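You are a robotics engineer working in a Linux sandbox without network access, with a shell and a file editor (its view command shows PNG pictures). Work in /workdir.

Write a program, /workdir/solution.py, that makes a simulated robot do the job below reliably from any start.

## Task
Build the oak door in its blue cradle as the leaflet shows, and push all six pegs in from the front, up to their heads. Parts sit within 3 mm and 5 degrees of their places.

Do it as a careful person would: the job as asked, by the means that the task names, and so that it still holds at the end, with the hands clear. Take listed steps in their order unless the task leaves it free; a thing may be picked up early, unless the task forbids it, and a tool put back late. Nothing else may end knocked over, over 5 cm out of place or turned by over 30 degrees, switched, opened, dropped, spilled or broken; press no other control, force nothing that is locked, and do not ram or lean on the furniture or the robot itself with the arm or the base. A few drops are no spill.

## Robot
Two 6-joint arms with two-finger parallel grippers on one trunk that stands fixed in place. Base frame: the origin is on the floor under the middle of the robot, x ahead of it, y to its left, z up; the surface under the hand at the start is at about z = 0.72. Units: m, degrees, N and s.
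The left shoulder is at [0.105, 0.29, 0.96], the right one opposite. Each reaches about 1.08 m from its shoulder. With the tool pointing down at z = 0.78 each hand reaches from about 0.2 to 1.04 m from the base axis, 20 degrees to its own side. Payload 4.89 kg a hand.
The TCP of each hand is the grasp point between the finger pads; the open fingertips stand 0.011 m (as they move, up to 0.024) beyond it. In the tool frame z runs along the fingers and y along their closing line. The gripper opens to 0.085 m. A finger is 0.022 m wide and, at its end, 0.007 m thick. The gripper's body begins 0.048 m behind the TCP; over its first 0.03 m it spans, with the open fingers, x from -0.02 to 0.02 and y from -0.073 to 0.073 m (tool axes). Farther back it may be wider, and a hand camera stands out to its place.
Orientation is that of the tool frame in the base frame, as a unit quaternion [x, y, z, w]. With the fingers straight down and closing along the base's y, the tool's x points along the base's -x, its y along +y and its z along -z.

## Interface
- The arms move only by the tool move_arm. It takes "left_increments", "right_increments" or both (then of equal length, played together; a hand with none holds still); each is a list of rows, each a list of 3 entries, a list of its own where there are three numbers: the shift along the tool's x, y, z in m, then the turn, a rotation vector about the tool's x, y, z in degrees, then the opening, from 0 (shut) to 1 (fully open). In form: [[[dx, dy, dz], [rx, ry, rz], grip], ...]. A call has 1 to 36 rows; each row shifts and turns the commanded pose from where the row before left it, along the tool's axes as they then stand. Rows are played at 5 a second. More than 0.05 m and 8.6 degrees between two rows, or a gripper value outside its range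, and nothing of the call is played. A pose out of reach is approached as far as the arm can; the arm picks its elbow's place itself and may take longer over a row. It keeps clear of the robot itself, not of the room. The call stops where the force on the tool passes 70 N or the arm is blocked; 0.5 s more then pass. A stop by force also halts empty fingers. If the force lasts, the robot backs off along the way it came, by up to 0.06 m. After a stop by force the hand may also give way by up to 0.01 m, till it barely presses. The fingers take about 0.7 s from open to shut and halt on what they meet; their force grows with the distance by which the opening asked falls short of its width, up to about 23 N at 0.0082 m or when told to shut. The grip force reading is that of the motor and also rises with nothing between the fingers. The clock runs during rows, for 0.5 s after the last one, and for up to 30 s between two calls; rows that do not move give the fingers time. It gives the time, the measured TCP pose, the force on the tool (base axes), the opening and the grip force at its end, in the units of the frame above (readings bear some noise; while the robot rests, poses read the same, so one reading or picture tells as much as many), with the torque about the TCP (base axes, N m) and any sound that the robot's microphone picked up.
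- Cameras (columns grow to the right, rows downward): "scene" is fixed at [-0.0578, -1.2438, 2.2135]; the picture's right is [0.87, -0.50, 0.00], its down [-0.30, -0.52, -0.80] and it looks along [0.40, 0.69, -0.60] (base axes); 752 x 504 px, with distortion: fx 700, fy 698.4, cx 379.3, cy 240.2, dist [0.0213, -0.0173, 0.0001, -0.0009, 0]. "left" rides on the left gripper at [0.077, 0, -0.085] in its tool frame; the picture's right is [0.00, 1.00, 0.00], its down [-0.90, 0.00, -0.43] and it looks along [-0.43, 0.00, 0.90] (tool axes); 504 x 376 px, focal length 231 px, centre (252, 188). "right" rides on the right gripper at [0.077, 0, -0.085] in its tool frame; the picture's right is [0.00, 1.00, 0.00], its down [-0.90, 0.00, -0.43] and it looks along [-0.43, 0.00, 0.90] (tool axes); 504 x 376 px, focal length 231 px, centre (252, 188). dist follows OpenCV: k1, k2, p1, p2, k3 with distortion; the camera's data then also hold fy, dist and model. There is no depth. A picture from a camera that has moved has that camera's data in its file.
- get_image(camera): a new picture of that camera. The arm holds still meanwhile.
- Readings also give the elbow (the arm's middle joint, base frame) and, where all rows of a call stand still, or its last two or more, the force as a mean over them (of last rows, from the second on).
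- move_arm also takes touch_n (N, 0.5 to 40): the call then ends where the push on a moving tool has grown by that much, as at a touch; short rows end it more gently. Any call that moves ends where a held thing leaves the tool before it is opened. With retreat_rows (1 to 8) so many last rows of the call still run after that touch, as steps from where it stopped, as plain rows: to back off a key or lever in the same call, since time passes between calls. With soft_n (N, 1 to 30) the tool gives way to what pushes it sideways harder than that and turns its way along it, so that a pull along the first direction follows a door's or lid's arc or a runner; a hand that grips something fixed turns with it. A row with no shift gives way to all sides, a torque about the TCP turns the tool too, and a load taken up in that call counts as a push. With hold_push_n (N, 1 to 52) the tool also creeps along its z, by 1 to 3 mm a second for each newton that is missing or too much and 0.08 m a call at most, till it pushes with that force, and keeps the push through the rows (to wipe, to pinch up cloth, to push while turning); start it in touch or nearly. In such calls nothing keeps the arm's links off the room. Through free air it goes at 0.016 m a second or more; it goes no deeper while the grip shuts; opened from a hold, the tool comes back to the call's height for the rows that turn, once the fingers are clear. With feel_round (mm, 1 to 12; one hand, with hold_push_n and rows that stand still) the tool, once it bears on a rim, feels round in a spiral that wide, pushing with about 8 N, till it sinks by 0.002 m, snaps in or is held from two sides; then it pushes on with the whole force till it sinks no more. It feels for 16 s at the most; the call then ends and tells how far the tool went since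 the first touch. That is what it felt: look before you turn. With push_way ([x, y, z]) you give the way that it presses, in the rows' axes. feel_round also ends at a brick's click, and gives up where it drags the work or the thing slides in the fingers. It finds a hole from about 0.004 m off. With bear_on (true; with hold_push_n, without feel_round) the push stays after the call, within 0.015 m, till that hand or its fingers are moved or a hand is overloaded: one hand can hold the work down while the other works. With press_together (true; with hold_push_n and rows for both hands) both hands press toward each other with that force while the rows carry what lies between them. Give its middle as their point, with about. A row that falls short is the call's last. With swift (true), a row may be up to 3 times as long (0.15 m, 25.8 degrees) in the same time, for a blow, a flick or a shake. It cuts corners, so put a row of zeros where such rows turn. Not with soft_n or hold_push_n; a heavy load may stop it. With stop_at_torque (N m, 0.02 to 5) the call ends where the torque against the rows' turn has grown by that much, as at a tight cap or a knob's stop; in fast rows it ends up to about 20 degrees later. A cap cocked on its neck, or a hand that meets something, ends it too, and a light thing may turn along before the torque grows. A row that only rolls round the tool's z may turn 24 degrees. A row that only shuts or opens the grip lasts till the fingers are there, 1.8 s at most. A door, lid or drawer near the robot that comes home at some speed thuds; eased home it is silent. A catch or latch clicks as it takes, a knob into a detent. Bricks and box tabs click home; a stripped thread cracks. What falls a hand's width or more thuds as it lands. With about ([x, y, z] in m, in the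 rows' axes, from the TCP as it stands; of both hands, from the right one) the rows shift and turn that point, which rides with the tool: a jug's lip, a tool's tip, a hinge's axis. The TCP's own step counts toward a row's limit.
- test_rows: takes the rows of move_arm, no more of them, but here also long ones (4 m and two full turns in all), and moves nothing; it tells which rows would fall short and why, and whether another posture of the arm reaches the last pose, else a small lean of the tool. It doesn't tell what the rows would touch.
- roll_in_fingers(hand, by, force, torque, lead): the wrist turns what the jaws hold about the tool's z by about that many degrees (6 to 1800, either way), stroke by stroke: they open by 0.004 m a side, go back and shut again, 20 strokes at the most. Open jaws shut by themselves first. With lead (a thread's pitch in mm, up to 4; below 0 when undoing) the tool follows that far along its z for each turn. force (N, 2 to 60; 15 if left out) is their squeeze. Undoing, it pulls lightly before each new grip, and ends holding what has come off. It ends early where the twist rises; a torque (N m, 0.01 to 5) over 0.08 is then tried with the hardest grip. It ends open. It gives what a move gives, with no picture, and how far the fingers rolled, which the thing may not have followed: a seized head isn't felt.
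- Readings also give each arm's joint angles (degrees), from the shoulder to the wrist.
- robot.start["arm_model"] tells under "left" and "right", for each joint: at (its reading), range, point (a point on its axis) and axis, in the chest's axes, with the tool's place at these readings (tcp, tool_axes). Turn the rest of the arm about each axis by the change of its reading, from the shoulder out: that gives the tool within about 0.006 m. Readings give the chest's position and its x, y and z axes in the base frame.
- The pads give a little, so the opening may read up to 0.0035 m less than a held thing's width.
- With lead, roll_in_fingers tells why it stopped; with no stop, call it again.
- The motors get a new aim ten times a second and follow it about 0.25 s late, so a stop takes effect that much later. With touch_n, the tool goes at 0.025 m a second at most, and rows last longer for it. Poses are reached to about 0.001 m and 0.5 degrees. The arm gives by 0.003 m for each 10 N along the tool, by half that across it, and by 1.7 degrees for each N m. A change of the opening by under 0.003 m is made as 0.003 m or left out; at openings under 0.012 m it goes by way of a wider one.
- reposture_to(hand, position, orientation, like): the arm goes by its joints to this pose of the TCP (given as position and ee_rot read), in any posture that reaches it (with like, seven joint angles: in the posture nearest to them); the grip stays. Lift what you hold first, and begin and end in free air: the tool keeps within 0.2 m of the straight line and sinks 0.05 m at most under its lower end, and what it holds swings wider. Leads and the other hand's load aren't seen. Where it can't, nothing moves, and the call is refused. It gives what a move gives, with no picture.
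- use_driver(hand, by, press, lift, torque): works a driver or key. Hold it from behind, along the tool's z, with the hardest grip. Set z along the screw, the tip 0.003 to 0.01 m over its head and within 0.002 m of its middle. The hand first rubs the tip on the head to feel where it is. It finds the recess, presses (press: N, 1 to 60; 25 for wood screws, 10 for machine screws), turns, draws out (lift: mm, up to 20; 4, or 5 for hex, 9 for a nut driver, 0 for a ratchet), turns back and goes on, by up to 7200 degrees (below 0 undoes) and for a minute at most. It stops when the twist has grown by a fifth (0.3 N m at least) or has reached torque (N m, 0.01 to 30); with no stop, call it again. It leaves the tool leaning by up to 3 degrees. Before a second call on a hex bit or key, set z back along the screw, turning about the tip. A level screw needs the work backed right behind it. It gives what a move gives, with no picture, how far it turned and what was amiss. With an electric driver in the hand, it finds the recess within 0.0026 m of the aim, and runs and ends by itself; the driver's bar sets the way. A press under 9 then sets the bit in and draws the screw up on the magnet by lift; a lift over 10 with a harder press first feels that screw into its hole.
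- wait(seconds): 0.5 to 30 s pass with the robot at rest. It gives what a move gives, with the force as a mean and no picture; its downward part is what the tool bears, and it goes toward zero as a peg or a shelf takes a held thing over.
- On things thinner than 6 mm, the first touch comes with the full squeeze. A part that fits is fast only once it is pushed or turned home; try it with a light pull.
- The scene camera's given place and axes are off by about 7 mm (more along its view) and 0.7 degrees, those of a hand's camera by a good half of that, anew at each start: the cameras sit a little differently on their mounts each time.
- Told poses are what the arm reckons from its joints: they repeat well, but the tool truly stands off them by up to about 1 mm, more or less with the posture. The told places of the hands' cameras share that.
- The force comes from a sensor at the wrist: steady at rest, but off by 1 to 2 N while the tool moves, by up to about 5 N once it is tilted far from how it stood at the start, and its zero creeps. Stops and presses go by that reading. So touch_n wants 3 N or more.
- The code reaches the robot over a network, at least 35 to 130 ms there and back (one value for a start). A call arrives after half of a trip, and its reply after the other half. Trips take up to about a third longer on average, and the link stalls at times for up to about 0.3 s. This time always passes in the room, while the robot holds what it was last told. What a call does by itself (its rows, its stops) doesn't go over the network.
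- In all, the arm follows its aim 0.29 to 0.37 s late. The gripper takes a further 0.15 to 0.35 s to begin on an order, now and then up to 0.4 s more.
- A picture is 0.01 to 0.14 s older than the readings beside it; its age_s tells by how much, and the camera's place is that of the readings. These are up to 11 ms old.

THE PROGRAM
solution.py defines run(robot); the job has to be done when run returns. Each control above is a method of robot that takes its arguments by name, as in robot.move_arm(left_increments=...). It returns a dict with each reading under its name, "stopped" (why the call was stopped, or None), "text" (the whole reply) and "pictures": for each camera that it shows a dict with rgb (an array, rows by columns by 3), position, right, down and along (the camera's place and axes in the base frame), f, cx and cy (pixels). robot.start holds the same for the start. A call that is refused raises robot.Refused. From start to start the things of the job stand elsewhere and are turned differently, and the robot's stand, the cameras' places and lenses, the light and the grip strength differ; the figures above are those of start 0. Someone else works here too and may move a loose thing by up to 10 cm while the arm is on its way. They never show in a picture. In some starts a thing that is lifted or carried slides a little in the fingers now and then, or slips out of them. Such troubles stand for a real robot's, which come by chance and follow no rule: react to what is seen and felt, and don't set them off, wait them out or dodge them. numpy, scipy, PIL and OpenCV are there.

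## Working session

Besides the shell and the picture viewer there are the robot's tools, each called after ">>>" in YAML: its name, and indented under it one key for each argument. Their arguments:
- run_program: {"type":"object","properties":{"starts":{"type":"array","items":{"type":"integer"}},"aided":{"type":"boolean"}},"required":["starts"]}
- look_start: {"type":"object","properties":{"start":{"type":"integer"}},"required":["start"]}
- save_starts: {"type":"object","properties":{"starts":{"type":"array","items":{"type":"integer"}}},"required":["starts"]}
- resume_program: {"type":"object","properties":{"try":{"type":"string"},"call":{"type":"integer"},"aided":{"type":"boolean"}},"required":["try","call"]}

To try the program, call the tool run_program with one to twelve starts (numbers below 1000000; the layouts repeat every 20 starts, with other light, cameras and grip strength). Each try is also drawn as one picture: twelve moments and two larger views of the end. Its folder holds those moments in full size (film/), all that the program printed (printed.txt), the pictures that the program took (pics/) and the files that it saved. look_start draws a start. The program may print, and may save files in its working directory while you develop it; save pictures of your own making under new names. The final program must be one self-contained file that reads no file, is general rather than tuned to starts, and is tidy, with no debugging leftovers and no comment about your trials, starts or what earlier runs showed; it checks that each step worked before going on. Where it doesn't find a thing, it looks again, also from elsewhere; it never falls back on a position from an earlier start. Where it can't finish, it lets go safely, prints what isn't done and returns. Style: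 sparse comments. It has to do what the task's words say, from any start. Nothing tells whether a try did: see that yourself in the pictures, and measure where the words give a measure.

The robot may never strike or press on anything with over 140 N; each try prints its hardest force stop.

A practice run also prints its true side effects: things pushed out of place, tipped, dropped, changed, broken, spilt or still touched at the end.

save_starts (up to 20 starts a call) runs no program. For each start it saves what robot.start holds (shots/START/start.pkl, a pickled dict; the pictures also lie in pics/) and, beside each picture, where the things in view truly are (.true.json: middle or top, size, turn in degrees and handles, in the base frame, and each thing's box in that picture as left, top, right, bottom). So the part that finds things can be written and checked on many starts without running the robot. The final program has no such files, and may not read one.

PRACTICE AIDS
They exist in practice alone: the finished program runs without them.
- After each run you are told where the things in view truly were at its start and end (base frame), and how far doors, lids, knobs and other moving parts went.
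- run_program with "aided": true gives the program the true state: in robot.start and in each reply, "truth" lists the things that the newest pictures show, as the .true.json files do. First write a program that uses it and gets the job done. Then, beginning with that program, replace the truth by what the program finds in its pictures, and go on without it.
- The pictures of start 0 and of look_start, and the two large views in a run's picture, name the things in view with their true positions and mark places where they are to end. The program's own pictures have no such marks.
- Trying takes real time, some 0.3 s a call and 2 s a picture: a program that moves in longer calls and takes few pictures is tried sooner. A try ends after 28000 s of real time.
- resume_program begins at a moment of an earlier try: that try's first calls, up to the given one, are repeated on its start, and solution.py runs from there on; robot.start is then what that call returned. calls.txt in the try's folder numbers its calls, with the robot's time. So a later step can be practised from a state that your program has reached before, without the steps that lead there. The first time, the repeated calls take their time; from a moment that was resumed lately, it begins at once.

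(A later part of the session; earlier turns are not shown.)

```bash
cd /workdir && cat src/d_hand.py src/e_find.py src/f_job.py
```

```text
# ---------------------------------------------------------------- moving a hand

class Hand:
    def __init__(self, robot, side):
        self.robot, self.side = robot, side
        start = robot.start
        self.chain = Chain(side, 1000 * np.add(start["chest position"], start["arm_model"][side]["point"][0]))
        self.read(start)
        self.aim, self.opening = self.pose, OPEN
        self.mount = Body(None, inv(self.pose) @ camera_pose(start["pictures"][side]))
        self.other = self.load = self.hold = None
        self.claim = []

    def read(self, reply):
        def get(name):
            return np.array(reply[f"{self.side}_{name}"], float)

        self.pose = shift(1000 * get("position"))
        self.pose[:3, :3] = Rotation.from_quat(get("ee_rot")).as_matrix()
        self.force, self.width = get("contact_force"), 1000 * float(get("gripper_width"))
        self.angles = np.delete(get("joint angles"), 2)

    def look(self, picture=None):
        picture = picture or self.robot.get_image(camera=self.side)["pictures"][self.side]
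        return View(picture, self.mount, [Body(hand_shape(round(h.width)), h.pose) for h in (self, self.other)])

    def viewpoint(self, point, heading, dip, distance):
        """The tool pose from which a point shows well clear of the fingers."""
        sight = shift(point) @ turn(Z, heading) @ turn(Y, dip) @ shift(-distance * X)
        return sight @ turn(Y, -16) @ frame(0 * X, Y, Z, X) @ inv(self.mount.pose)

    def play(self, poses, **options):
        """Sends a row for each pose; gives the reason if the robot stopped short."""
        steps = [untwist(inv(a) @ b) for a, b in zip([self.aim] + poses, poses)]
        rows = [[(s[:3] / 1000).tolist(), s[3:].tolist(), self.opening / OPEN] for s in steps]
        stopped = None
        for i in range(0, len(rows), 36):
            reply = self.robot.move_arm(**{f"{self.side}_increments": rows[i:i + 36]}, **options)
            self.read(reply)
            stopped = reply["stopped"]
            if stopped:
                break
        self.aim = self.pose if stopped else poses[-1]
        if self.load:
            self.load.pose = self.pose @ self.hold
        return stopped

    def follow(self, path, pace, **options):
        """Moves along closely spaced poses at up to pace mm a row, easing in and out."""
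        steps = np.array([untwist(inv(a) @ b) for a, b in zip(path, path[1:])])
        rows = np.r_[0, np.cumsum(np.maximum(norm(steps[:, :3], axis=1) / pace, norm(steps[:, 3:], axis=1) / 7))]
        count = int(np.ceil(rows[-1] + 1.01))
        speed = np.r_[0.5, np.ones(count - 2), 0.5]
        marks = np.interp(np.cumsum(speed) / speed.sum() * rows[-1], rows, np.arange(len(path)))
        at = np.minimum(marks.astype(int), len(path) - 2)
        return self.play([between(path[i], path[i + 1], m - i) for i, m in zip(at, marks)] + path[-1:], **options)

    def slide(self, goal, pace=12, **options):
        if any(self.chain.joints(between(self.aim, goal, t)) is None for t in (0.5, 1)):
            raise Trouble(f"the {self.side} hand can't reach that far")
        return self.follow([self.aim, goal], pace, **options)

    def set_opening(self, width):
        self.opening = float(np.clip(width, 0, OPEN))
        return self.play([self.aim] * 4)

    def room(self, qs, bodies, width=None, load=None, alone=False):
        """The clearance of the arm, its hand and its load at some joint angles."""
        balls = hand_balls(round(width or max(self.width, self.opening)))[0]
        centres, radii = self.chain.balls(qs, balls if load is None else np.r_[balls, load])
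        if alone:
            return clearance(centres, radii, bodies)
        others, sizes = self.other.chain.balls([self.other.angles] + self.other.claim, ROUGH_HAND)
        gap = (cdist(centres, others) - sizes).min(1) - radii
        return min(clearance(centres, radii, bodies), gap.min() - 25)

    def route(self, goal, bodies):
        q = self.chain.joints(goal)
        load = carried_balls(self.load.shape, self.hold) if self.load else None
        bodies = [b for b in bodies if b is not self.load]
        return None if q is None else find_path(self.chain, self.angles, q, lambda qs: self.room(qs, bodies, load=load))

    def travel(self, goal, bodies):
        route = self.route(goal, bodies)
        if route is None:
            raise Trouble(f"the {self.side} hand has no free way")
        for a, b in zip(route, route[1:]):
            path = [self.aim] + list(self.chain.forward(joint_line(a, b, 1.5)[1:])[0])
            stopped = self.follow(path, 25 if self.load else 40) if len(path) > 1 else None
            if stopped:
                raise Trouble(f"the {self.side} hand was stopped: {stopped}")
        self.aim = between(self.aim, self.pose, 0.4)


# ---------------------------------------------------------------- finding things by their colour

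CELL = 4


def chroma(view):
    r, g, b = np.log(cv2.GaussianBlur(view.image, (0, 0), 1.0) + 4).transpose(2, 0, 1)
    return r - g, g - b


def blue(view, table):
    red, yellow = chroma(view)
    return np.clip((-red - yellow - 0.08) / 0.1, 0, 1)


def oak(view, table):
    """How much redder than the table each pixel is."""
    red, yellow = chroma(view)
    hue = red - 0.75 * yellow
    patch = np.c_[np.mgrid[-280:60:10, -500:500:10].reshape(2, -1).T, np.zeros(3400)]
    patch = apply(table, patch)
    column, row = view.project(patch[view.shows(patch, [])]).round().astype(int).T
    wooden = (red + yellow)[row, column] > 0.15
    if wooden.sum() < 20:
        return np.zeros_like(hue)
    plain_hue = np.percentile(hue[row, column][wooden], 40)
    plain_warmth = np.percentile((red + yellow)[row, column][wooden], 40)
    return np.clip((hue - plain_hue - 0.02) / 0.045, 0, 1) * np.clip((red + yellow - plain_warmth + 0.2) / 0.1, 0, 1)


class Search:
    """Looks for resting shapes in the space that all views show in one colour."""

    def __init__(self, views, colour, table, area, known=()):
        self.views, self.table, self.known = views, table, list(known)
        self.grid = np.stack(np.meshgrid(*(np.arange(*span(side), CELL) for side in area), 0), -1)[:, :, 0]
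        self.colours = [colour(view, table) for view in views]
        self.free = [1 - view.covered(view.hands + self.known) for view in views]

    def exclude(self, body):
        self.known.append(body)
        self.free = [free * (1 - view.covered([body])) for view, free in zip(self.views, self.free)]

    def layer(self, height):
        points, sums = apply(self.table, self.grid + height * Z), 0
        for view, colour, free in zip(self.views, self.colours, self.free):
            sums += cv2.remap(np.dstack([colour * free, free]), view.project(points).astype(np.float32), None, 1)
        return (sums[..., 0] / (sums[..., 1] + 0.4)) ** 3

    def candidates(self, shape, rest, yaws, count=3):
        """The likeliest poses, with their scores, of a shape that rests like this at some of these yaws."""
        lo, hi = np.sort(apply(rest, shape.corners), axis=0)[[0, -1]]
        heights = np.linspace(lo[2], hi[2], 9)[[2, 4, 6, 7]]
        filled = np.mean([self.layer(h) for h in heights], 0)
        above = self.layer(hi[2] + 14)
        half = np.maximum((hi - lo)[:2] / 2, CELL)
        size = int((norm(half) + 14) / CELL) + 1
        cells = np.dstack(np.meshgrid(*[np.arange(-size, size + 1) * CELL] * 2))
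        scores = []
        for yaw in yaws:
            out = (abs(cells @ turn(Z, yaw)[:2, :2]) - half).max(2)
            inside = np.clip(0.5 - out / CELL, 0, 1)
            around = np.clip(2 - abs(out - 8) / CELL, 0, 1)
            inside, around = inside / inside.sum(), around / around.sum()
            scores.append(cv2.filter2D(filled, -1, inside - 0.7 * around) - 0.5 * cv2.filter2D(above, -1, inside))
        best, found = np.max(scores, 0), []
        while len(found) < count and best.max() > 0.03:
            cell = np.unravel_index(best.argmax(), best.shape)
            yaw = yaws[np.argmax([score[cell] for score in scores])]
            found.append((best[cell], self.table @ shift(self.grid[cell]) @ turn(Z, yaw) @ rest))
            best[norm(self.grid - self.grid[cell], axis=2) < 25] = -1
        return found

    def find(self, variants, yaws, reach, count=12):
        """The best match among variants (shape, resting pose) that all take up the same space, or None."""
        shape, rest = variants[0]
        trials = []
        for filled, pose in self.candidates(shape, rest, yaws, count):
            body = Body(shape, pose)
            trials.append((snap(self.views, body, self.known, (reach, reach, 0)) + 0.2 * filled, body))
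        if not trials:
            return None
        body = max(trials, key=lambda trial: trial[0])[1]
        fit(self.views, {body: (4, 4, 4, 1, 1, 2)}, self.known, reaches=COARSE[1:], arm_error=(0.1, 0.02))
        body = max((Body(other, body.pose @ inv(rest) @ pose) for other, pose in variants),
                   key=lambda variant: evidence(self.views, variant, self.known))
        return body if support(self.views, body, self.known)[0] > 0.28 else None


# ---------------------------------------------------------------- grips and steps

Grip = namedtuple("Grip", "cost pose width")
Step = namedtuple("Step", "name shape place facing way")
Plan = namedtuple("Plan", "cost hand same hold width")
STANDOFF = 45
UPRIGHT = np.eye(4)


def grip(cost, axis, point, lean, flip, width, depth):
    """Fingers that close along the axis, lean about it, and reach past the point by depth."""
    z = apply(turn(axis, lean), -Z)
    return Grip(cost, frame(point - z * (fingertip(width) - depth), np.cross(axis * flip, z), axis * flip, z), width)


def grips_through(cost, height, width, depth):
    return [grip(cost + abs(lean) / 20, X, height * Z, lean, flip, width, depth)
            for lean in (0, -12, 12, -24, 24, -35, 35, -45, 45) for flip in SIDES]


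def peg_grip(cost, lean):
    """The pads' leading corner lies just behind the underside of the head."""
    pose = grip(cost, Y, 0 * X, lean, 1, 10, 0).pose
    return Grip(cost, shift(-4.5 * X + 11 * pose[:3, 0]) @ pose, 10)


RAIL_GRIPS = grips_through(3, 48, 22, 14) + [
    grip(abs(lean + 30) / 20 + (flip < 0) + (height > 50) / 2, Y, height * Z, lean, flip, 45, 14)
    for lean in range(-60, 31, 10) for flip in SIDES for height in (46, 54)]
GRIPS = {STILE: grips_through(0, 7, 22, 14), END_RAIL: RAIL_GRIPS, CENTRE_RAIL: RAIL_GRIPS,
         PANEL: grips_through(0, 28, 14, 11) + grips_through(0.3, 40, 14, 11) + grips_through(1.5, 63, 7.6, 8),
         PEG: [peg_grip(abs(lean + 45) / 10, lean) for lean in (-30, -37, -45, -52)]}

# A step's way runs from free air to where the part is lined up by eye, then on to its seat.
STEPS = [Step("lower stile", STILE, 72.5 * Z, UPRIGHT, [65 * Z, 43 * Z])]
STEPS += [Step(f"{name} rail", shape, y * Y + 160 * Z, facing, [58 * Z, 37 * Z]) for name, shape, y, facing in (
    ("left", END_RAIL, PITCH, UPRIGHT), ("right", END_RAIL, -PITCH, HALF_TURNS[2]), ("centre", CENTRE_RAIL, 0, UPRIGHT))]
STEPS += [Step(f"{name} panel", PANEL, y * Y + 159.5 * Z, UPRIGHT, [146 * Z - 45 * X, 145 * Z - 14 * X, 145 * Z])
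          for name, y in (("left", PITCH / 2), ("right", -PITCH / 2))]
STEPS += [Step("upper stile", STILE, 247.5 * Z, HALF_TURNS[1], [55 * Z, 37 * Z])]
STEPS += [Step(f"{row} {name} peg", PEG, y * Y + z * Z - 8.5 * X, UPRIGHT, [-50 * X, -29 * X])
          for row, z in (("lower", 78), ("upper", 242)) for name, y in zip(("left", "centre", "right"), JOINTS)]

# Kinds of part as they are laid out: count, variants, yaws, search reach, the shape itself, its rack, the way out.
STOCK = [
    (2, [(STILE, shift(22.5 * Z) @ HALF_TURNS[1]), (STILE, shift(22.5 * Z))], np.arange(-90, 90, 2), 8),
    (3, [(END_RAIL, shift(103 * Z)), (END_RAIL, shift(103 * Z) @ HALF_TURNS[2])], [0], 20),
    (6, [(PEG_HEAD, shift(33 * Z) @ turn(Y, -4))], [0], 8),
    (2, [(PANEL, shift(78.5 * Z))], [0], 24)]
RACKS = {END_RAIL: RAIL_RACK, CENTRE_RAIL: RAIL_RACK, PANEL: PANEL_RACK, PEG: PEG_BLOCK}
WAY_OUT = {STILE: 40 * Z, END_RAIL: 50 * Z, CENTRE_RAIL: 50 * Z, PANEL: 38 * Z, PEG: -40 * X}

SIGHTS = [[((-70, 230, 60), -75, 45, 380), ((-90, 130, 40), -35, 55, 400),
           ((-80, 0, 30), 0, 68, 390), ((-70, -60, 30), 30, 52, 420)],
          [((-70, -300, 50), 75, 45, 380), ((-90, -200, 30), 40, 55, 400),
           ((-90, -280, 30), 0, 60, 360), ((-70, -90, 30), 5, 52, 430)]]
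NUDGES = sorted(itertools.product((0, -15, 15, -30, 30, -45, 45), (0, -8, 8, -16), (0, 60, 120, 180)),
                key=lambda n: abs(n[0]) / 15 + abs(n[1]) / 8 + n[2] / 60)


# ---------------------------------------------------------------- the job

class Job:
    def __init__(self, robot):
        self.robot = robot
        self.hands = left, right = Hand(robot, "left"), Hand(robot, "right")
        left.other, right.other = right, left
        self.cradle = Body(CRADLE, shift(800, 0, 720))
        self.loose, self.racks, self.placed = [], [], {}
        self.seen = False
        self.door = None

    def scene(self, *without):
        return [b for b in [self.cradle] + self.loose + self.racks + list(self.placed.values()) if b not in without]

    def obstacles(self, *without):
        shapes = [TABLE, LEAFLET] + [UNSEEN] * (not self.seen)
        return self.scene(*without) + [Body(shape, self.cradle.pose) for shape in shapes]

    def park(self, hand):
        goal = shift(hand.chain.base + (340, -60 * hand.chain.mirror[1], 150)) @ HALF_TURNS[1]
        if norm(untwist(inv(goal) @ hand.pose)) > 5:
            hand.travel(goal, self.obstacles())

    def glance(self, hand, point, heading, dip, distance):
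        """A view of a point from about this direction, or None where the hand can't get to any."""
        for more in NUDGES:
            goal = hand.viewpoint(point, *np.add((heading, dip, distance), more))
            q = hand.chain.joints(goal)
            if q is not None and hand.room([q], self.obstacles()) > 18 and hand.route(goal, self.obstacles()):
                hand.travel(goal, self.obstacles())
                return hand.look()
        return None

    def tour(self):
        views = []
        for hand, sights in zip(self.hands, SIGHTS):
            self.park(hand.other)
            views += [self.glance(hand, apply(self.cradle.pose, point), *way) for point, *way in sights]
        return [view for view in views if view]

    def spot_cradle(self, views):
        found = Search(views, blue, shift(720 * Z), ((400, 1200), 850)).candidates(PLATE, UPRIGHT, np.arange(-90, 90, 3), 1)
        if not found:
            raise Trouble("the cradle isn't in sight")
        self.cradle.pose = found[0][1]

    def survey(self):
        views = [hand.look(self.robot.start["pictures"][hand.side]) for hand in self.hands]
        self.spot_cradle(views)
        self.cradle.pose = shift(self.cradle.pose[:3, 3])
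        views += self.tour()
        for hand in self.hands:
            align_mount([view for view in views if view.mount is hand.mount])
        self.spot_cradle(views)
        snap(views, self.cradle, [], (14, 14, 0))
        mounts = {hand.mount: (4, 0.4) for hand in self.hands}
        fit(views, {self.cradle: (10, 10, 2, 0.02, 0.02, 3), **mounts}, [], reaches=COARSE + FINE)
        self.door = self.cradle.pose
        search = Search(views, oak, self.cradle.pose, ((-320, 80), (-520, 450)), [self.cradle])
        for count, *kind in STOCK:
            for _ in range(count):
                part = search.find(*kind)
                if part is None:
                    raise Trouble("a part isn't in sight")
                part.shape = PEG if part.shape is PEG_HEAD else part.shape
                search.exclude(part)
                self.loose.append(part)
                if part.shape in RACKS:
                    self.racks.append(Body(RACKS[part.shape], self.door @ shift(apply(inv(self.door), part.pose[:3, 3]))))
                    search.known.append(self.racks[-1])
        scene = self.scene()
        max((p for p in self.loose if p.shape is END_RAIL), key=lambda rail: evidence(
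            views, Body(CENTRE_RAIL, rail.pose), self.scene(rail)) - evidence(views, rail, scene)).shape = CENTRE_RAIL
        fit(views, {self.cradle: (1, 1, 1, 0.02, 0.02, 0.2), **dict.fromkeys(self.loose, (2, 0.5)), **mounts}, scene)
        self.door, self.seen = self.cradle.pose, True

    def goal(self, step):
        return self.door @ shift(step.place) @ step.facing

    def along(self, offset):
        return shift(self.door[:3, :3] @ offset)

    def plan(self, part, pose, step):
        """The easiest hand and grip that take a part from this pose to the step's seat, or None."""
        plans, obstacles = [], self.obstacles(part)
        for hand, same, option in itertools.product(self.hands, SYMMETRY[part.shape], GRIPS[part.shape]):
            hold = inv(option.pose) @ step.facing
            pick, seat = pose @ same @ inv(hold), self.goal(step) @ inv(hold)
            if pick[2, 2] > -0.3:
                continue
            poses = [pick, seat, self.along(WAY_OUT[part.shape]) @ pick, pick @ shift(-STANDOFF * Z),
                     seat @ shift(-STANDOFF * Z)] + [self.along(offset) @ seat for offset in step.way]
            qs = [hand.chain.joints(T) for T in poses]
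            if any(q is None for q in qs):
                continue
            balls, fingers = hand_balls(round(option.width))
            own = clearance(balls[fingers:, :3], balls[fingers:, 3], [Body(part.shape, hold)])
            room = hand.room(qs, obstacles, option.width + 2 * MARGIN[part.shape], alone=True)
            if own < 3 or room < (0.5 if part.shape is PEG else 3):
                continue
            slack = np.minimum(qs - LIMITS[:, 0], LIMITS[:, 1] - qs).min(0)
            cost = option.cost + max(0, 10 - room) / 4 + np.clip(25 - slack, 0, None).sum() / 8
            plans.append(Plan(cost + abs(qs[0][5] - qs[1][5]) / 200, hand, same, hold, option.width))
        return min(plans, key=lambda plan: plan.cost, default=None)

    def do(self, step):
        parts = sorted((p for p in self.loose if p.shape is step.shape), key=lambda p: p.pose[0, 3] - p.pose[1, 3] / 9)
        for part in parts:
            plan = self.plan(part, part.pose, step)
            if plan:
                self.transfer(part, plan, step)
                self.loose.remove(part)
                self.placed[step.name] = part
                return
        for part, rack in itertools.product(parts, self.racks):
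            if rack.shape is RACKS.get(part.shape) and all(norm((p.pose - rack.pose)[:3, 3]) > 15 for p in self.loose):
                relay = Step("relay", part.shape, apply(inv(self.door), rack.pose[:3, 3]), UPRIGHT,
                             [WAY_OUT[part.shape] + 8 * Z, WAY_OUT[part.shape] - 13 * Z])
                plan = self.plan(part, part.pose, relay)
                if plan and self.plan(part, rack.pose, step):
                    self.transfer(part, plan, relay)
                    return self.do(step)
        raise Trouble("no hand can bring the part there")

    def transfer(self, part, plan, step):
        hand = plan.hand
        self.park(hand.other)
        self.pick(part, plan)
        hand.travel(self.along(step.way[0]) @ self.goal(step) @ inv(hand.hold), self.obstacles())
        self.insert(hand, step)
        self.release(hand, plan.width + 2 * MARGIN[part.shape])

    def pick(self, part, plan):
        hand = plan.hand
        part.pose = part.pose @ plan.same
        hand.opening = plan.width + 2 * MARGIN[part.shape]
        hand.travel(part.pose @ inv(plan.hold) @ shift(-STANDOFF * Z), self.obstacles())
        view = hand.look()
        fit([view], {part: (1.5, 0.5)}, self.scene(), reaches=COARSE[1:], arm_error=(0.05, 0.01))
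        if support([view], part, self.scene())[0] < 0.3:
            raise Trouble("the part isn't where it was")
        if hand.slide(part.pose @ inv(plan.hold), 5, touch_n=8):
            raise Trouble("the fingers met something")
        hand.set_opening(0)
        if not -4 < hand.width - plan.width < 2:
            raise Trouble("the fingers didn't close on the part")
        hand.load, hand.hold = part, inv(hand.pose) @ part.pose
        if hand.slide(self.along(WAY_OUT[part.shape]) @ hand.aim, 6):
            raise Trouble("the part didn't come free")

    def sight(self, hand, step):
        """Finds how the held part lies against the work."""
        part = hand.load
        views = [hand.look()]
        if abs(hand.hold[1, 0]) > 0.7:
            hand.claim = [hand.chain.joints(self.goal(step) @ inv(hand.hold))]
            views.append(self.glance(hand.other, part.pose[:3, 3] - 30 * Z, 0, 20, 260))
            hand.claim = []
        views = [view for view in views if view]
        anchors = [self.cradle] + list(self.placed.values())
        fit(views, {part: (3, 2)}, self.scene(), anchors, COARSE)
        hand.hold = inv(hand.pose) @ part.pose
        return views

    def insert(self, hand, step):
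        hand.slide(self.along(step.way[1]) @ self.goal(step) @ inv(hand.hold), 6, touch_n=6)
        self.sight(hand, step)
        seat = self.goal(step) @ inv(hand.hold)
        for offset in step.way[1:]:
            if hand.slide(self.along(offset) @ seat, 3, touch_n=6):
                raise Trouble("the part met something")
        inward = -step.way[-1] / norm(step.way[-1])
        for force in (6, 14, 24):
            hand.slide(self.along(inward * 2) @ seat, 2.5, touch_n=force)
            short = (self.door[:3, :3] @ inward) @ (seat - hand.pose)[:3, 3]
            if short < 1.2:
                return
        raise Trouble("the part doesn't go home")

    def release(self, hand, opening):
        hand.load = None
        hand.set_opening(opening)
        hand.slide(hand.aim @ shift(-STANDOFF * Z), 10)


MARGIN = {STILE: 9, END_RAIL: 8, CENTRE_RAIL: 8, PANEL: 7, PEG: 6}


def run(robot):
    job = Job(robot)
    job.survey()
    for step in STEPS:
        job.do(step)
    for hand in job.hands:
        job.park(hand)
```

```bash
cd /workdir && cat dev/wrap.py dev/ld.py dev/lg.sh dev/x_peg.py dev/dev.sh dev/t7.py; ls runs
```

```text
# ======== development logging
import pickle, traceback, time, os
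np.set_printoptions(suppress=True, linewidth=220, precision=2)
_log = open("log.txt", "w"); _n = {"calls": 0, "fit": 0, "job": None, "t0": time.time()}
NM = {STILE: "stile", END_RAIL: "end", CENTRE_RAIL: "centre", PANEL: "panel", PEG: "peg", CRADLE: "cradle"}
def log(*a): print(*a, file=_log, flush=True)
def rel(T):
    return untwist(inv(_n["job"].cradle.pose) @ T)
class Spy:
    def __init__(s, r): s.r = r; s.start = r.start; s.Refused = r.Refused
    def __getattr__(s, k):
        def f(**kw):
            _n["calls"] += 1; rep = getattr(s.r, k)(**kw); _n["rep"] = rep
            if "truth" in rep and k == "get_image": _n["truth"] = rep["truth"]
            return rep
        return f
_play = Hand.play
def play(self, poses, **o):
    st = _play(self, poses, **o); rep = _n["rep"]
    snd = [l for l in rep["text"].split("\n") if any(w in l.lower() for w in ("sound", "heard", "click", "thud"))]
    log("   #%d t%.0f %s n%d" % (_n["calls"], rep["clock"], self.side[0], len(poses)), "at", rel(self.pose)[:3].round(1), "err", (self.pose - poses[-1])[:3, 3].round(1),
        "%.1f°" % norm(untwist(inv(self.pose) @ poses[-1])[3:]), "F", self.force.round(1), "w%.1f" % self.width, o or "", (st or "")[:90], *snd)
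    return st
Hand.play = play
def overlay(view, bodies, scene, sc=2):
    im = cv2.resize(view.image.astype(np.uint8)[:, :, ::-1], None, fx=sc, fy=sc, interpolation=cv2.INTER_CUBIC)
    for i, b in enumerate(bodies):
        P, D = view.outline(b, scene)
        a, c = [(view.project(P + q * .25 * D) + .5) * sc - .5 for q in (-1, 1)]
        for p, q in zip(a, c): cv2.line(im, tuple((p * 16).astype(int)), tuple((q * 16).astype(int)), (0, 255, 0) if i == 0 else (255, 255, 0), 1, cv2.LINE_AA, 4)
    return cv2.rotate(im, cv2.ROTATE_180)
SHAPES = {v: k for k, v in list(globals().items()) if isinstance(v, Shape)}
def pack(views, bodies):
    return dict(views=[dict(rgb=v.image.astype(np.uint8), f=v.focal, c=v.centre, side=int(v.mount is _n["job"].hands[1].mount), mount=v.mount.pose, hands=[b.pose for b in v.hands], w=v.widths) for v in views],
                bodies=[(SHAPES.get(b.shape), b.pose) for b in bodies])
_look = Hand.look
def look(self, *a):
    v = _look(self, *a); v.widths = [round(h.width) for h in (self, self.other)]; return v
Hand.look = look
_fit = fit
def fit(views, loose, scene, anchors=(), *a, **kw):
    job = _n["job"]
    if not job.seen or _n.get("quiet"): return _fit(views, loose, scene, anchors, *a, **kw)
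    _n["fit"] += 1; before = {b: b.pose for b in list(loose) + [v.hand for v in views]}
    everything = list(dict.fromkeys(list(loose) + list(anchors) + scene)); data = pack(views, everything); data.update(n=len(loose), anchors=len(anchors), sig=list(loose.values()))
    pickle.dump(data, open("fit%03d.pkl" % _n["fit"], "wb"))
    out = _fit(views, loose, scene, anchors, *a, **kw)
    for b in loose:
        if b.shape: log("  fit%03d" % _n["fit"], NM.get(b.shape), rel(b.pose).round(1), "moved", np.r_[(b.pose - before[b])[:3, 3], untwist(inv(before[b]) @ b.pose)[3:]].round(1), "sup", np.round([support([v], b, scene) for v in views], 2).tolist())
    if anchors: log("         views moved", *[np.r_[(v.hand.pose - before[v.hand])[:3, 3], untwist(inv(before[v.hand]) @ v.hand.pose)[3:]].round(2) for v in views])
    for i, v in enumerate(views): cv2.imwrite("fit%03d_%d.jpg" % (_n["fit"], i), overlay(v, [b for b in list(loose) + list(anchors) if b.shape], scene))
    return out
_transfer = Job.transfer
def transfer(self, part, plan, step):
    G = step.facing @ inv(plan.hold)
    log("==", step.name, plan.hand.side, "cost %.1f w%.0f z" % (plan.cost, plan.width), G[:3, 2], "cam", G[:3, 0], "goal", rel(self.goal(step)).round(1), "real %.0fs" % (time.time() - _n["t0"]))
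    return _transfer(self, part, plan, step)
Job.transfer = transfer
_init = Job.__init__
def init(self, robot): _n["job"] = self; _init(self, robot)
Job.__init__ = init
_trouble = Trouble.__init__
def trouble(self, *a): log("!! TROUBLE", *a); Exception.__init__(self, *a)
Trouble.__init__ = trouble
_run = run
def run(robot):
    try: _run(Spy(robot))
    except Exception: log(traceback.format_exc()); print(traceback.format_exc()[-300:])
    log("done real %.0fs" % (time.time() - _n["t0"]))
exec(open('/tmp/lib.py').read())
import pickle,time,sys,glob,json
sys.path.insert(0,'/workdir/dev'); from show import tile
np.set_printoptions(suppress=True,linewidth=200,precision=2)
OFF={0:(0,0),1:(-50,-250),15:(-50,-250),2:(-50,-50),11:(-50,-50),3:(0,-100),4:(0,-500),5:(-150,50),13:(0,-200),19:(0,-200),**{k:(-50,-150) for k in (6,10,16,17)}}
def trueC(k):
    o=OFF.get(k%20,(0,0)); return shift(890+o[0],350+o[1],720)
def load(path):
    D=pickle.load(open(path,'rb')); mounts={}; views=[]
    for d in D:
        m=mounts.setdefault(d['side'],Body(None,d['mount']))
        views.append(View(dict(rgb=d['rgb'],f=d['f'],cx=d['c'][0]+.5,cy=d['c'][1]+.5),m,[Body(hand_shape(d.get('w',(85,85))[i]),p) for i,p in enumerate(d['hands'])]))
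    return views,mounts
def draw(view,bodies,sc=2,crop=(0,0,504,300),scene=None):
    im=cv2.resize(view.image.astype(np.uint8)[:,:,::-1],None,fx=sc,fy=sc,interpolation=cv2.INTER_CUBIC)
    for b in bodies:
        P=apply(b.pose,b.shape.points); D=b.shape.steps@b.pose[:3,:3].T
        ok=view.shows(P,scene or bodies) if b is not view.hand else np.ones(len(P),bool)
        a,c=[(view.project(P[ok]+q*.3*D[ok])+.5)*sc-.5 for q in (-1,1)]
        for p,q in zip(a,c): cv2.line(im,tuple((p*16).astype(int)),tuple((q*16).astype(int)),(0,255,0),1,cv2.LINE_AA,4)
    return cv2.rotate(im[int(crop[1]*sc):int(crop[3]*sc),int(crop[0]*sc):int(crop[2]*sc)],cv2.ROTATE_180)
#!/bin/bash
grep -v "^ *File\|^    [a-z_~^]\|^ *[~^]*$\|^Traceback\|^<run\|^$" $1/log.txt | sed 's/stopped in row \([0-9]*\) ([a-z]* hand): the force on the tool changed.*/TOUCH \1/; s/{.touch_n.: \([0-9]*\)}/t\1/; s/  */ /g' | cut -c1-190

import pickle
def run(robot):
    job=Job(robot); L,R=job.hands; job.cradle.pose=job.door=shift(890,-150,720); job.seen=True
    job.racks=[Body(Shape([box(15,185,(0,275))],edged=False),job.door)]
    R.opening=0
    T=shift(560,-30,1000)@turn(Y,180-45)
    R.travel(T,job.obstacles())
    tip=apply(R.pose,[0,0,24])+10*X; out=[]
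    for az,dip,d in ((-100,10,150),(-90,30,150),(-120,30,160),(-135,45,170)):
        g=L.viewpoint(tip,az,dip,d); q=L.chain.joints(g)
        R.claim=[]
        print(az,q)
        if q is None: continue
        v=job.glance(L,tip,az,dip,d)
        if v: out.append(v)
    out.append(R.look())
    pickle.dump([dict(rgb=v.image.astype(np.uint8),f=v.focal,c=v.centre,side=int(v.mount is R.mount),mount=v.mount.pose,hands=[b.pose for b in v.hands],w=(10,85) if v.mount is R.mount else (85,10)) for v in out],open('peg.pkl','wb'))
cd /workdir; sh dev/mk.sh; cat /tmp/lib.py dev/wrap.py > solution.py
exec(open('/workdir/dev/ld.py').read())
# dry planning on true layouts
class R: pass
def world(k):
    robot=R(); robot.start=pickle.load(open(f'/workdir/shots/{k}/start.pkl','rb'))
    job=Job(robot); C=job.door=job.cradle.pose=trueC(k); job.seen=True
    for t in json.load(open(f'/workdir/shots/{k}/pics/000_left.true.json'))['things']:
        if 'stile' in t['name']: job.loose.append(Body(STILE,shift(np.array(t['centre'])*1000+.5*Z)@turn(Z,t['yaw']+90)@turn(Y,t['tilt'])))
    for sh,p in [(END_RAIL,(-180,290,103)),(END_RAIL,(-80,290,103)),(CENTRE_RAIL,(20,290,103)),(PANEL,(-50,-320,78.5)),(PANEL,(30,-320,78.5))]+[(PEG,(-149.3,-425+38*i,33)) for i in range(6)]:
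        job.loose.append(Body(sh,C@shift(p)@turn(Y,-4*(sh is PEG)))); job.racks.append(Body(RACKS[sh],C@shift(p)))
    return job
def fake(self,part,plan,step):
    G=step.facing@inv(plan.hold); h=plan.hand
    q=[h.chain.joints(T@inv(plan.hold)) for T in (part.pose@plan.same,self.along(step.way[-1])@self.goal(step))]
    print('  %-17s %-5s cost %.1f w%2.0f z'%(step.name,h.side,plan.cost,plan.width),G[:3,2],'cam',G[:3,0],'tcp z %.0f'%G[2,3],'elbow %.0f %.0f q7 %.0f %.0f'%(q[0][2],q[1][2],q[0][5],q[1][5]))
    part.pose=self.goal(step)
Job.transfer=fake
if __name__=='__main__':
  for k in map(int,sys.argv[1:]):
    job=world(k); print('==',k); t=time.time()
    for step in STEPS[:8]+STEPS[-1:]:
        try: job.do(step)
        except Trouble as e: print('  ',step.name,e)
    print(round(time.time()-t,1))
002_start0
003_start5
004_start5
005_start5
006_start0
006_start4
007_start1
007_start12
007_start13
007_start14
007_start2
007_start3
007_start5
008_start0
009_start1
009_start13
009_start2
009_start3
009_start4
009_start5
010_start4
```

View /workdir/start0/pics/000_scene.png

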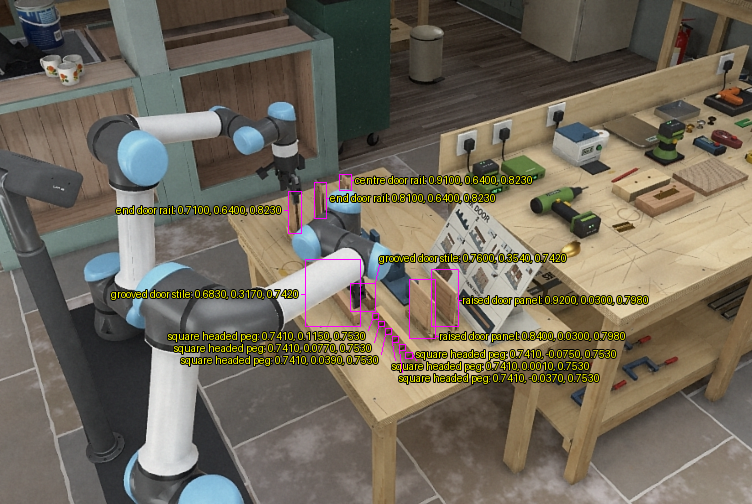

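```bash
cd /workdir && ls runs/009_start4 | head -80 | tr '\n' ' '; ls runs/009_start4/film; cat runs/009_start4/printed.txt | tail -20; bash dev/lg.sh runs/009_start4 | tail -90
```

```text
calls.txt film film.png fit001.pkl fit001_0.jpg fit002.pkl fit002_0.jpg fit002_1.jpg fit003.pkl fit003_0.jpg fit004.pkl fit004_0.jpg fit005.pkl fit005_0.jpg fit006.pkl fit006_0.jpg fit006_1.jpg fit007.pkl fit007_0.jpg fit008.pkl fit008_0.jpg fit009.pkl fit009_0.jpg fit010.pkl fit010_0.jpg fit010_1.jpg fit011.pkl fit011_0.jpg fit012.pkl fit012_0.jpg fit012_1.jpg fit013.pkl fit013_0.jpg fit014.pkl fit014_0.jpg fit014_1.jpg fit015.pkl fit015_0.jpg fit016.pkl fit016_0.jpg fit017.pkl fit017_0.jpg fit018.pkl fit018_0.jpg fit019.pkl fit019_0.jpg fit020.pkl fit020_0.jpg fit021.pkl fit021_0.jpg fit022.pkl fit022_0.jpg fit023.pkl fit023_0.jpg fit024.pkl fit024_0.jpg fit025.pkl fit025_0.jpg fit026.pkl fit026_0.jpg log.txt pics printed.txt solution.py 00_0s.png
01_28s.png
02_63s.png
03_91s.png
04_122s.png
05_158s.png
06_189s.png
07_238s.png
08_304s.png
09_375s.png
10_466s.png
11_557s.png
 #154 t390 r n6 at [-65.6 158.2 88.1] err [0.5 0.2 0.6] 0.3° F [-2. -0.4 -0.4] w10.4 t6 
 fit016 peg [-37.6 158.2 79. 0.4 0.1 0. ] moved [-0.6 0.4 0.2 0.2 0.3 -0.1] sup [[0.56, 5.08]]
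 views moved [-0.71 0.5 -0.5 0.01 -0.05 -0.05]
 #156 t392 r n3 at [-64.7 157.8 88.2] err [0.8 0.2 1.1] 0.3° F [-1.9 -0.4 -0.1] w10.4 t6 
 #157 t396 r n15 at [-35.9 157.7 87.8] err [-1.4 0.1 0.7] 0.3° F [-1.9 -0.5 0.1] w10.4 t6 TOUCH 15
 #158 t398 r n4 at [-35.9 157.7 87.8] err [0. 0. 0.] 0.0° F [-1.6 -0.5 0. ] w22.3 
 #159 t400 r n7 at [-67.4 158. 119.2] err [ 0.5 -0.1 -0.2] 0.0° F [-1.6 -0.6 -0.9] w22.3 
== lower centre peg right cost 1.8 w10 z [ 0.71 0. -0.71] cam [-0.71 0. -0.71] goal [-8.5 -0. 78. 0. -0. 0. ] real 232s
 #160 t402 r n6 at [-119.4 129.2 228.7] err [ 0.7 0. -0.2] 0.1° F [-1.3 -0.9 -0.7] w22.3 
 #161 t405 r n14 at [-212.4 -273.3 70.8] err [ 0.8 -0.1 1. ] 0.3° F [-1.1 -0.4 -0.1] w22.3 
 fit017 peg [-149.2 -273.3 33.4 -0.1 -4.1 0.1] moved [-0. -0.1 0.4 0. 0. 0. ] sup [[0.64, 7.93]]
 #163 t408 r n11 at [-178.6 -273.3 40.9] err [0.6 0.1 0.2] 0.1° F [-2.4 -0.6 0. ] w22.3 t8 
 #164 t411 r n4 at [-178.6 -273.3 40.9] err [0.6 0.1 0.2] 0.1° F [-2.2 -0.5 -0.2] w10.4 
 #165 t413 r n9 at [-218.1 -273.1 41.4] err [1.1 0.2 0.7] 0.1° F [-0.9 -0.9 -0.6] w10.4 
 #166 t415 r n5 at [-216.8 -272.9 92.2] err [ 1.1 -0.1 0.2] 0.1° F [-1.2 -0.9 -0.7] w10.4 
 #167 t419 r n15 at [-86.3 0.5 87.6] err [1. 0.5 0.1] 0.1° F [-1.3 -1. -0.5] w10.4 
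 #168 t421 r n6 at [-64.9 -0.4 87.5] err [ 1.4 -0.5 -0. ] 0.1° F [-1.6 -1. -0.4] w10.4 t6 
 fit018 peg [-36.3 -0.8 78. -0.2 0.4 0.1] moved [-0.2 -0.3 0. -0.2 0.5 0.1] sup [[0.58, 5.22]]
 views moved [ 0.27 0.11 -0.58 -0.1 -0.05 0.02]
 #170 t422 r n3 at [-64.9 -0.3 87.6] err [ 1.3 -0.7 0.3] 0.4° F [-2. -0.8 -0.1] w10.4 t6 
 #171 t426 r n15 at [-35.7 0.1 88.1] err [-0.5 -0.3 0.7] 0.4° F [-2.3 -0.6 0. ] w10.4 t6 TOUCH 15
 #172 t428 r n4 at [-35.7 0.1 88.1] err [0. 0. 0.] 0.0° F [-1.8 -0.7 -0.6] w22.3 
 #173 t430 r n7 at [-67.8 -0.5 119.8] err [-0. -0.5 0.1] 0.1° F [-1.3 -0.6 -0.8] w22.3 
== lower right peg right cost 1.7 w10 z [ 0.71 0. -0.71] cam [-0.71 0. -0.71] goal [ -8.5 -157.5 78. 0. -0. 0. ] real 247s
 #174 t433 r n11 at [-213.7 -311.1 119.8] err [-0.3 0.3 -0.1] 0.2° F [-1.2 -0.4 -0.7] w22.3 
 #175 t435 r n4 at [-213.9 -310.8 69.9] err [-0.5 0.6 -0. ] 0.2° F [-1.1 -1. -0.1] w22.3 
 fit019 peg [-149.4 -311.1 33.3 -0. -4. 0.3] moved [ 0. -0. 0.2 0. -0. -0. ] sup [[0.64, 7.72]]
 #177 t438 r n12 at [-179.7 -311.4 40.1] err [-0.3 -0.1 -0.5] 0.2° F [-1.6 -0.7 -0.2] w22.3 t8 
 #178 t440 r n4 at [-179.7 -311.4 40.1] err [-0.3 -0.1 -0.5] 0.2° F [-1.7 -0.6 -0.1] w10.4 
 #179 t442 r n9 at [-219.4 -311.2 40.9] err [0. 0. 0.3] 0.2° F [-0.9 -0.7 -0.4] w10.4 
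 #180 t444 r n5 at [-219.1 -310.2 90.7] err [0.3 0.3 0. ] 0.2° F [-1.5 -0.6 -1. ] w10.4 
 #181 t447 r n11 at [ -88.7 -157.3 86.8] err [-0.5 0.3 -0.1] 0.4° F [-1.4 -0.7 -0.5] w10.4 
 #182 t449 r n6 at [ -67. -158.3 86.5] err [ 0.2 -0.7 -0.4] 0.1° F [-1.6 -0.8 -0.5] w10.4 t6 
 fit020 peg [ -36.9 -159. 77.1 -0. 1. 0.1] moved [ 0.4 -0.7 -0.4 -0. 0.9 0.1] sup [[0.44, 4.03]]
 views moved [-0.28 -0.16 -0.54 0.07 -0.03 -0.07]
 #184 t451 r n3 at [ -67.4 -156.8 86.9] err [ 0.4 -0. 0.1] 0.3° F [-1.2 -0.7 -0.8] w10.4 t6 
 #185 t454 r n15 at [ -36.9 -157.1 87.2] err [-0.1 -0.3 0.4] 0.3° F [-2.9 -0.4 -0.7] w10.4 t6 
 #186 t457 r n4 at [ -36.9 -157.1 87.2] err [-0.1 -0.3 0.4] 0.3° F [-1.6 -0.7 -1.1] w22.3 
 #187 t459 r n7 at [ -68.8 -156.8 118.2] err [ 0.3 -0.2 0. ] 0.3° F [-0.9 -0.5 -0.8] w22.3 
== upper left peg right cost 1.8 w10 z [ 0.71 0. -0.71] cam [-0.71 0. -0.71] goal [ -8.5 157.5 242. 0. -0. 0. ] real 263s
 #188 t460 r n4 at [ -68.4 -158.3 168.9] err [ 0.5 -1. 0.5] 0.1° F [-1.2 -0.7 -0.9] w22.3 
 #189 t463 r n9 at [-213.2 -349.5 70.7] err [ 0.1 -0. 0.6] 0.2° F [-1.4 -0.2 -0.5] w22.3 
 fit021 peg [-149.3 -348.7 33.2 0.2 -4. 0.2] moved [ 0. 0.4 -0. -0. -0. -0. ] sup [[0.6, 7.4]]
 #191 t466 r n12 at [-179.3 -349.8 41.3] err [ 0. -0.9 0.8] 0.2° F [-1.2 -0.4 -0.1] w22.3 t8 
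 #192 t468 r n4 at [-179.4 -349.8 41.3] err [-0.1 -0.9 0.8] 0.2° F [-1.5 -0.5 -0.2] w10.4 
 #193 t470 r n9 at [-219.8 -349.7 41.2] err [-0.5 -0.9 0.7] 0.2° F [-1.2 -0.1 -0.7] w10.4 
 #194 t473 r n5 at [-219.9 -349.8 90.9] err [-0.2 -0.4 -0.1] 0.0° F [-1.4 -0.9 -1.1] w10.4 
 #195 t479 r n25 at [-140.1 125.8 302.8] err [-0.1 -0.9 0.6] 0.2° F [-1.4 -0.8 -0.7] w10.4 
 #196 t480 r n6 at [-88.3 156. 252.3] err [-0.3 -0.6 0.1] 0.2° F [-1.3 -0.7 0.3] w10.4 
 #197 t482 r n6 at [-67.3 156.5 252.7] err [-0.3 -0.1 0.5] 0.2° F [-1.5 -0.8 -0.3] w10.4 t6 
 fit022 peg [-36.9 157. 243.4 0.1 1.2 0. ] moved [ 0.9 -0.4 0.8 0. 1.4 0.1] sup [[0.51, 4.56]]
 views moved [-0.24 0.17 -0.26 -0.03 -0.02 -0. ]
 #199 t484 r n3 at [-68. 157.1 250.9] err [0.1 0.1 0.3] 0.2° F [-1.9 -0.7 -0.2] w10.4 t6 
 #200 t488 r n15 at [-37.5 157. 252.2] err [-0.4 0. 1.5] 0.2° F [-3. 0.6 2.6] w10.4 t6 
 #201 t490 r n4 at [-37.7 156.7 250.5] err [-0.6 -0.3 -0.2] 0.3° F [-1.8 -0.5 -0.5] w22.3 
 #202 t492 r n7 at [-69.7 156.7 281.6] err [-0.2 -0.4 -0.2] 0.3° F [-1.2 -0.7 -0.8] w22.3 
== upper centre peg right cost 1.8 w10 z [ 0.71 0. -0.71] cam [-0.71 0. -0.71] goal [ -8.5 -0. 242. 0. -0. 0. ] real 279s
 #203 t494 r n4 at [-121.5 127.6 332.6] err [ 0.4 -0.4 0.5] 0.1° F [-1.3 -0.3 -0.9] w22.3 
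 #204 t498 r n18 at [-214.4 -387.7 70.7] err [-1.1 -0.3 0.7] 0.2° F [-1.4 -0.2 -0.3] w22.3 
 fit023 peg [-149.4 -387. 33.5 0. -4. 0.3] moved [-0.1 0.2 0.4 -0. 0. -0. ] sup [[0.56, 6.89]]
 #206 t501 r n12 at [-180.4 -387.4 40.6] err [-1. -0.4 -0.2] 0.2° F [-1.6 -0.5 -0.4] w22.3 t8 
 #207 t503 r n4 at [-180.5 -387.5 40.6] err [-1.1 -0.5 -0.2] 0.2° F [-1.8 -0.2 -0.2] w10.4 
 #208 t506 r n9 at [-220.6 -387.7 40. ] err [-1.2 -0.6 -0.8] 0.2° F [-1. -0.8 -0.5] w10.4 
 #209 t507 r n4 at [-222.1 -388. 89.4] err [-1.3 -0.7 -0.5] 0.0° F [-1.7 -0.8 -0.2] w10.4 
 #210 t512 r n21 at [-90.5 -0.7 251. ] err [-1.4 -0.2 -0.2] 0.4° F [-1.7 -0.7 -0.7] w10.4 
 #211 t514 r n6 at [-68.8 -1.4 250.6] err [-0.7 -1. -0.6] 0.4° F [-1.3 -0.6 -0.3] w10.4 t6 
 fit024 peg [-38.4 -1.9 241.6 -0.1 1. -0.3] moved [-0.2 -0.7 0.1 -0.1 1.1 0.1] sup [[0.59, 5.34]]
 views moved [ 0.49 0.24 0.24 -0.07 -0.01 0. ]
 #213 t516 r n3 at [-68.6 -0.6 249.5] err [-0.6 -0.9 -1. ] 0.5° F [-1.5 -0.5 -0.2] w10.4 t6 
 #214 t519 r n15 at [-47.3 -0.3 251.7] err [-10.3 -0.6 1.2] 0.4° F [-1.9 0.6 2.4] w10.4 t6 TOUCH 12
 #215 t521 r n7 at [-37.4 0.1 252. ] err [-0.4 -0.2 1.4] 0.3° F [-4.2 -0.6 5. ] w10.4 t14 
 #216 t523 r n4 at [-37.5 -0. 252.1] err [-0.5 -0.3 1.5] 0.3° F [-2.6 -0.9 -1. ] w22.3 
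 #217 t525 r n7 at [-69.1 0.5 280.2] err [ 0.2 0.1 -1.6] 0.5° F [-1.4 -0.7 -1. ] w22.3 
== upper right peg right cost 2.0 w10 z [ 0.71 0. -0.71] cam [-0.71 0. -0.71] goal [ -8.5 -157.5 242. 0. -0. 0. ] real 296s
 #218 t529 r n16 at [-214.5 -426.2 71.4] err [-1.1 -1. 1.3] 0.4° F [-1.2 -0.3 -0.2] w22.3 
 fit025 peg [-149.4 -424.9 33.5 0. -4.1 0.2] moved [-0.1 0.1 0.2 0. 0. -0. ] sup [[0.7, 7.11]]
 #220 t532 r n12 at [-179.5 -425.2 41.1] err [-0. -0.2 0.3] 0.5° F [-1.8 -0.5 -0.1] w22.3 t8 
 #221 t534 r n4 at [-179.6 -425.2 41.2] err [-0.1 -0.2 0.4] 0.5° F [-1.3 -0.4 0. ] w10.4 
 #222 t537 r n9 at [-219.3 -424.6 41.5] err [0.2 0.4 0.7] 0.5° F [-0.7 -1.1 -0.3] w10.4 
 #223 t539 r n5 at [-220. -424.4 92.4] err [-0.7 0.4 0.7] 0.5° F [-1.6 -0.3 -0.4] w10.4 
 #224 t543 r n16 at [ -86.8 -157.1 251.2] err [ 1.2 0.6 -0.6] 0.4° F [-1.6 -0.2 -0.7] w10.4 
 #225 t544 r n6 at [ -66.4 -157.2 251.4] err [ 0.6 0.5 -0.4] 0.3° F [-1.8 -0.5 -0.5] w10.4 t6 
 fit026 peg [ -36. -157.2 241.3 -0.1 1.7 -0.2] moved [ 1. -0.1 -0.2 -0.1 1.4 0. ] sup [[0.48, 4.36]]
 views moved [ 0.12 0.23 0.01 0.04 -0. 0.08]
 #227 t546 r n3 at [ -68.2 -157.4 250.5] err [ 0. 0.2 -0.7] 0.4° F [-0.9 -0.4 -0.3] w10.4 t6 
 #228 t550 r n15 at [ -37.1 -157.7 252.3] err [ 0.1 -0.1 1.1] 0.3° F [-2.4 -0.5 2.2] w10.4 t6 
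 #229 t552 r n4 at [ -37.1 -157.7 251.3] err [ 0.1 -0.1 0.1] 0.3° F [-1.9 -0.3 -0.5] w22.3 
 #230 t554 r n7 at [ -68.9 -157.5 282.6] err [0.7 0.1 0.1] 0.3° F [-1.3 -0.6 -0.9] w22.3 
 #231 t557 r n14 at [-489. -208.7 392.6] err [1.6 1. 2.1] 0.4° F [ 0.4 0.6 -0.3] w22.3 
done real 311s
```

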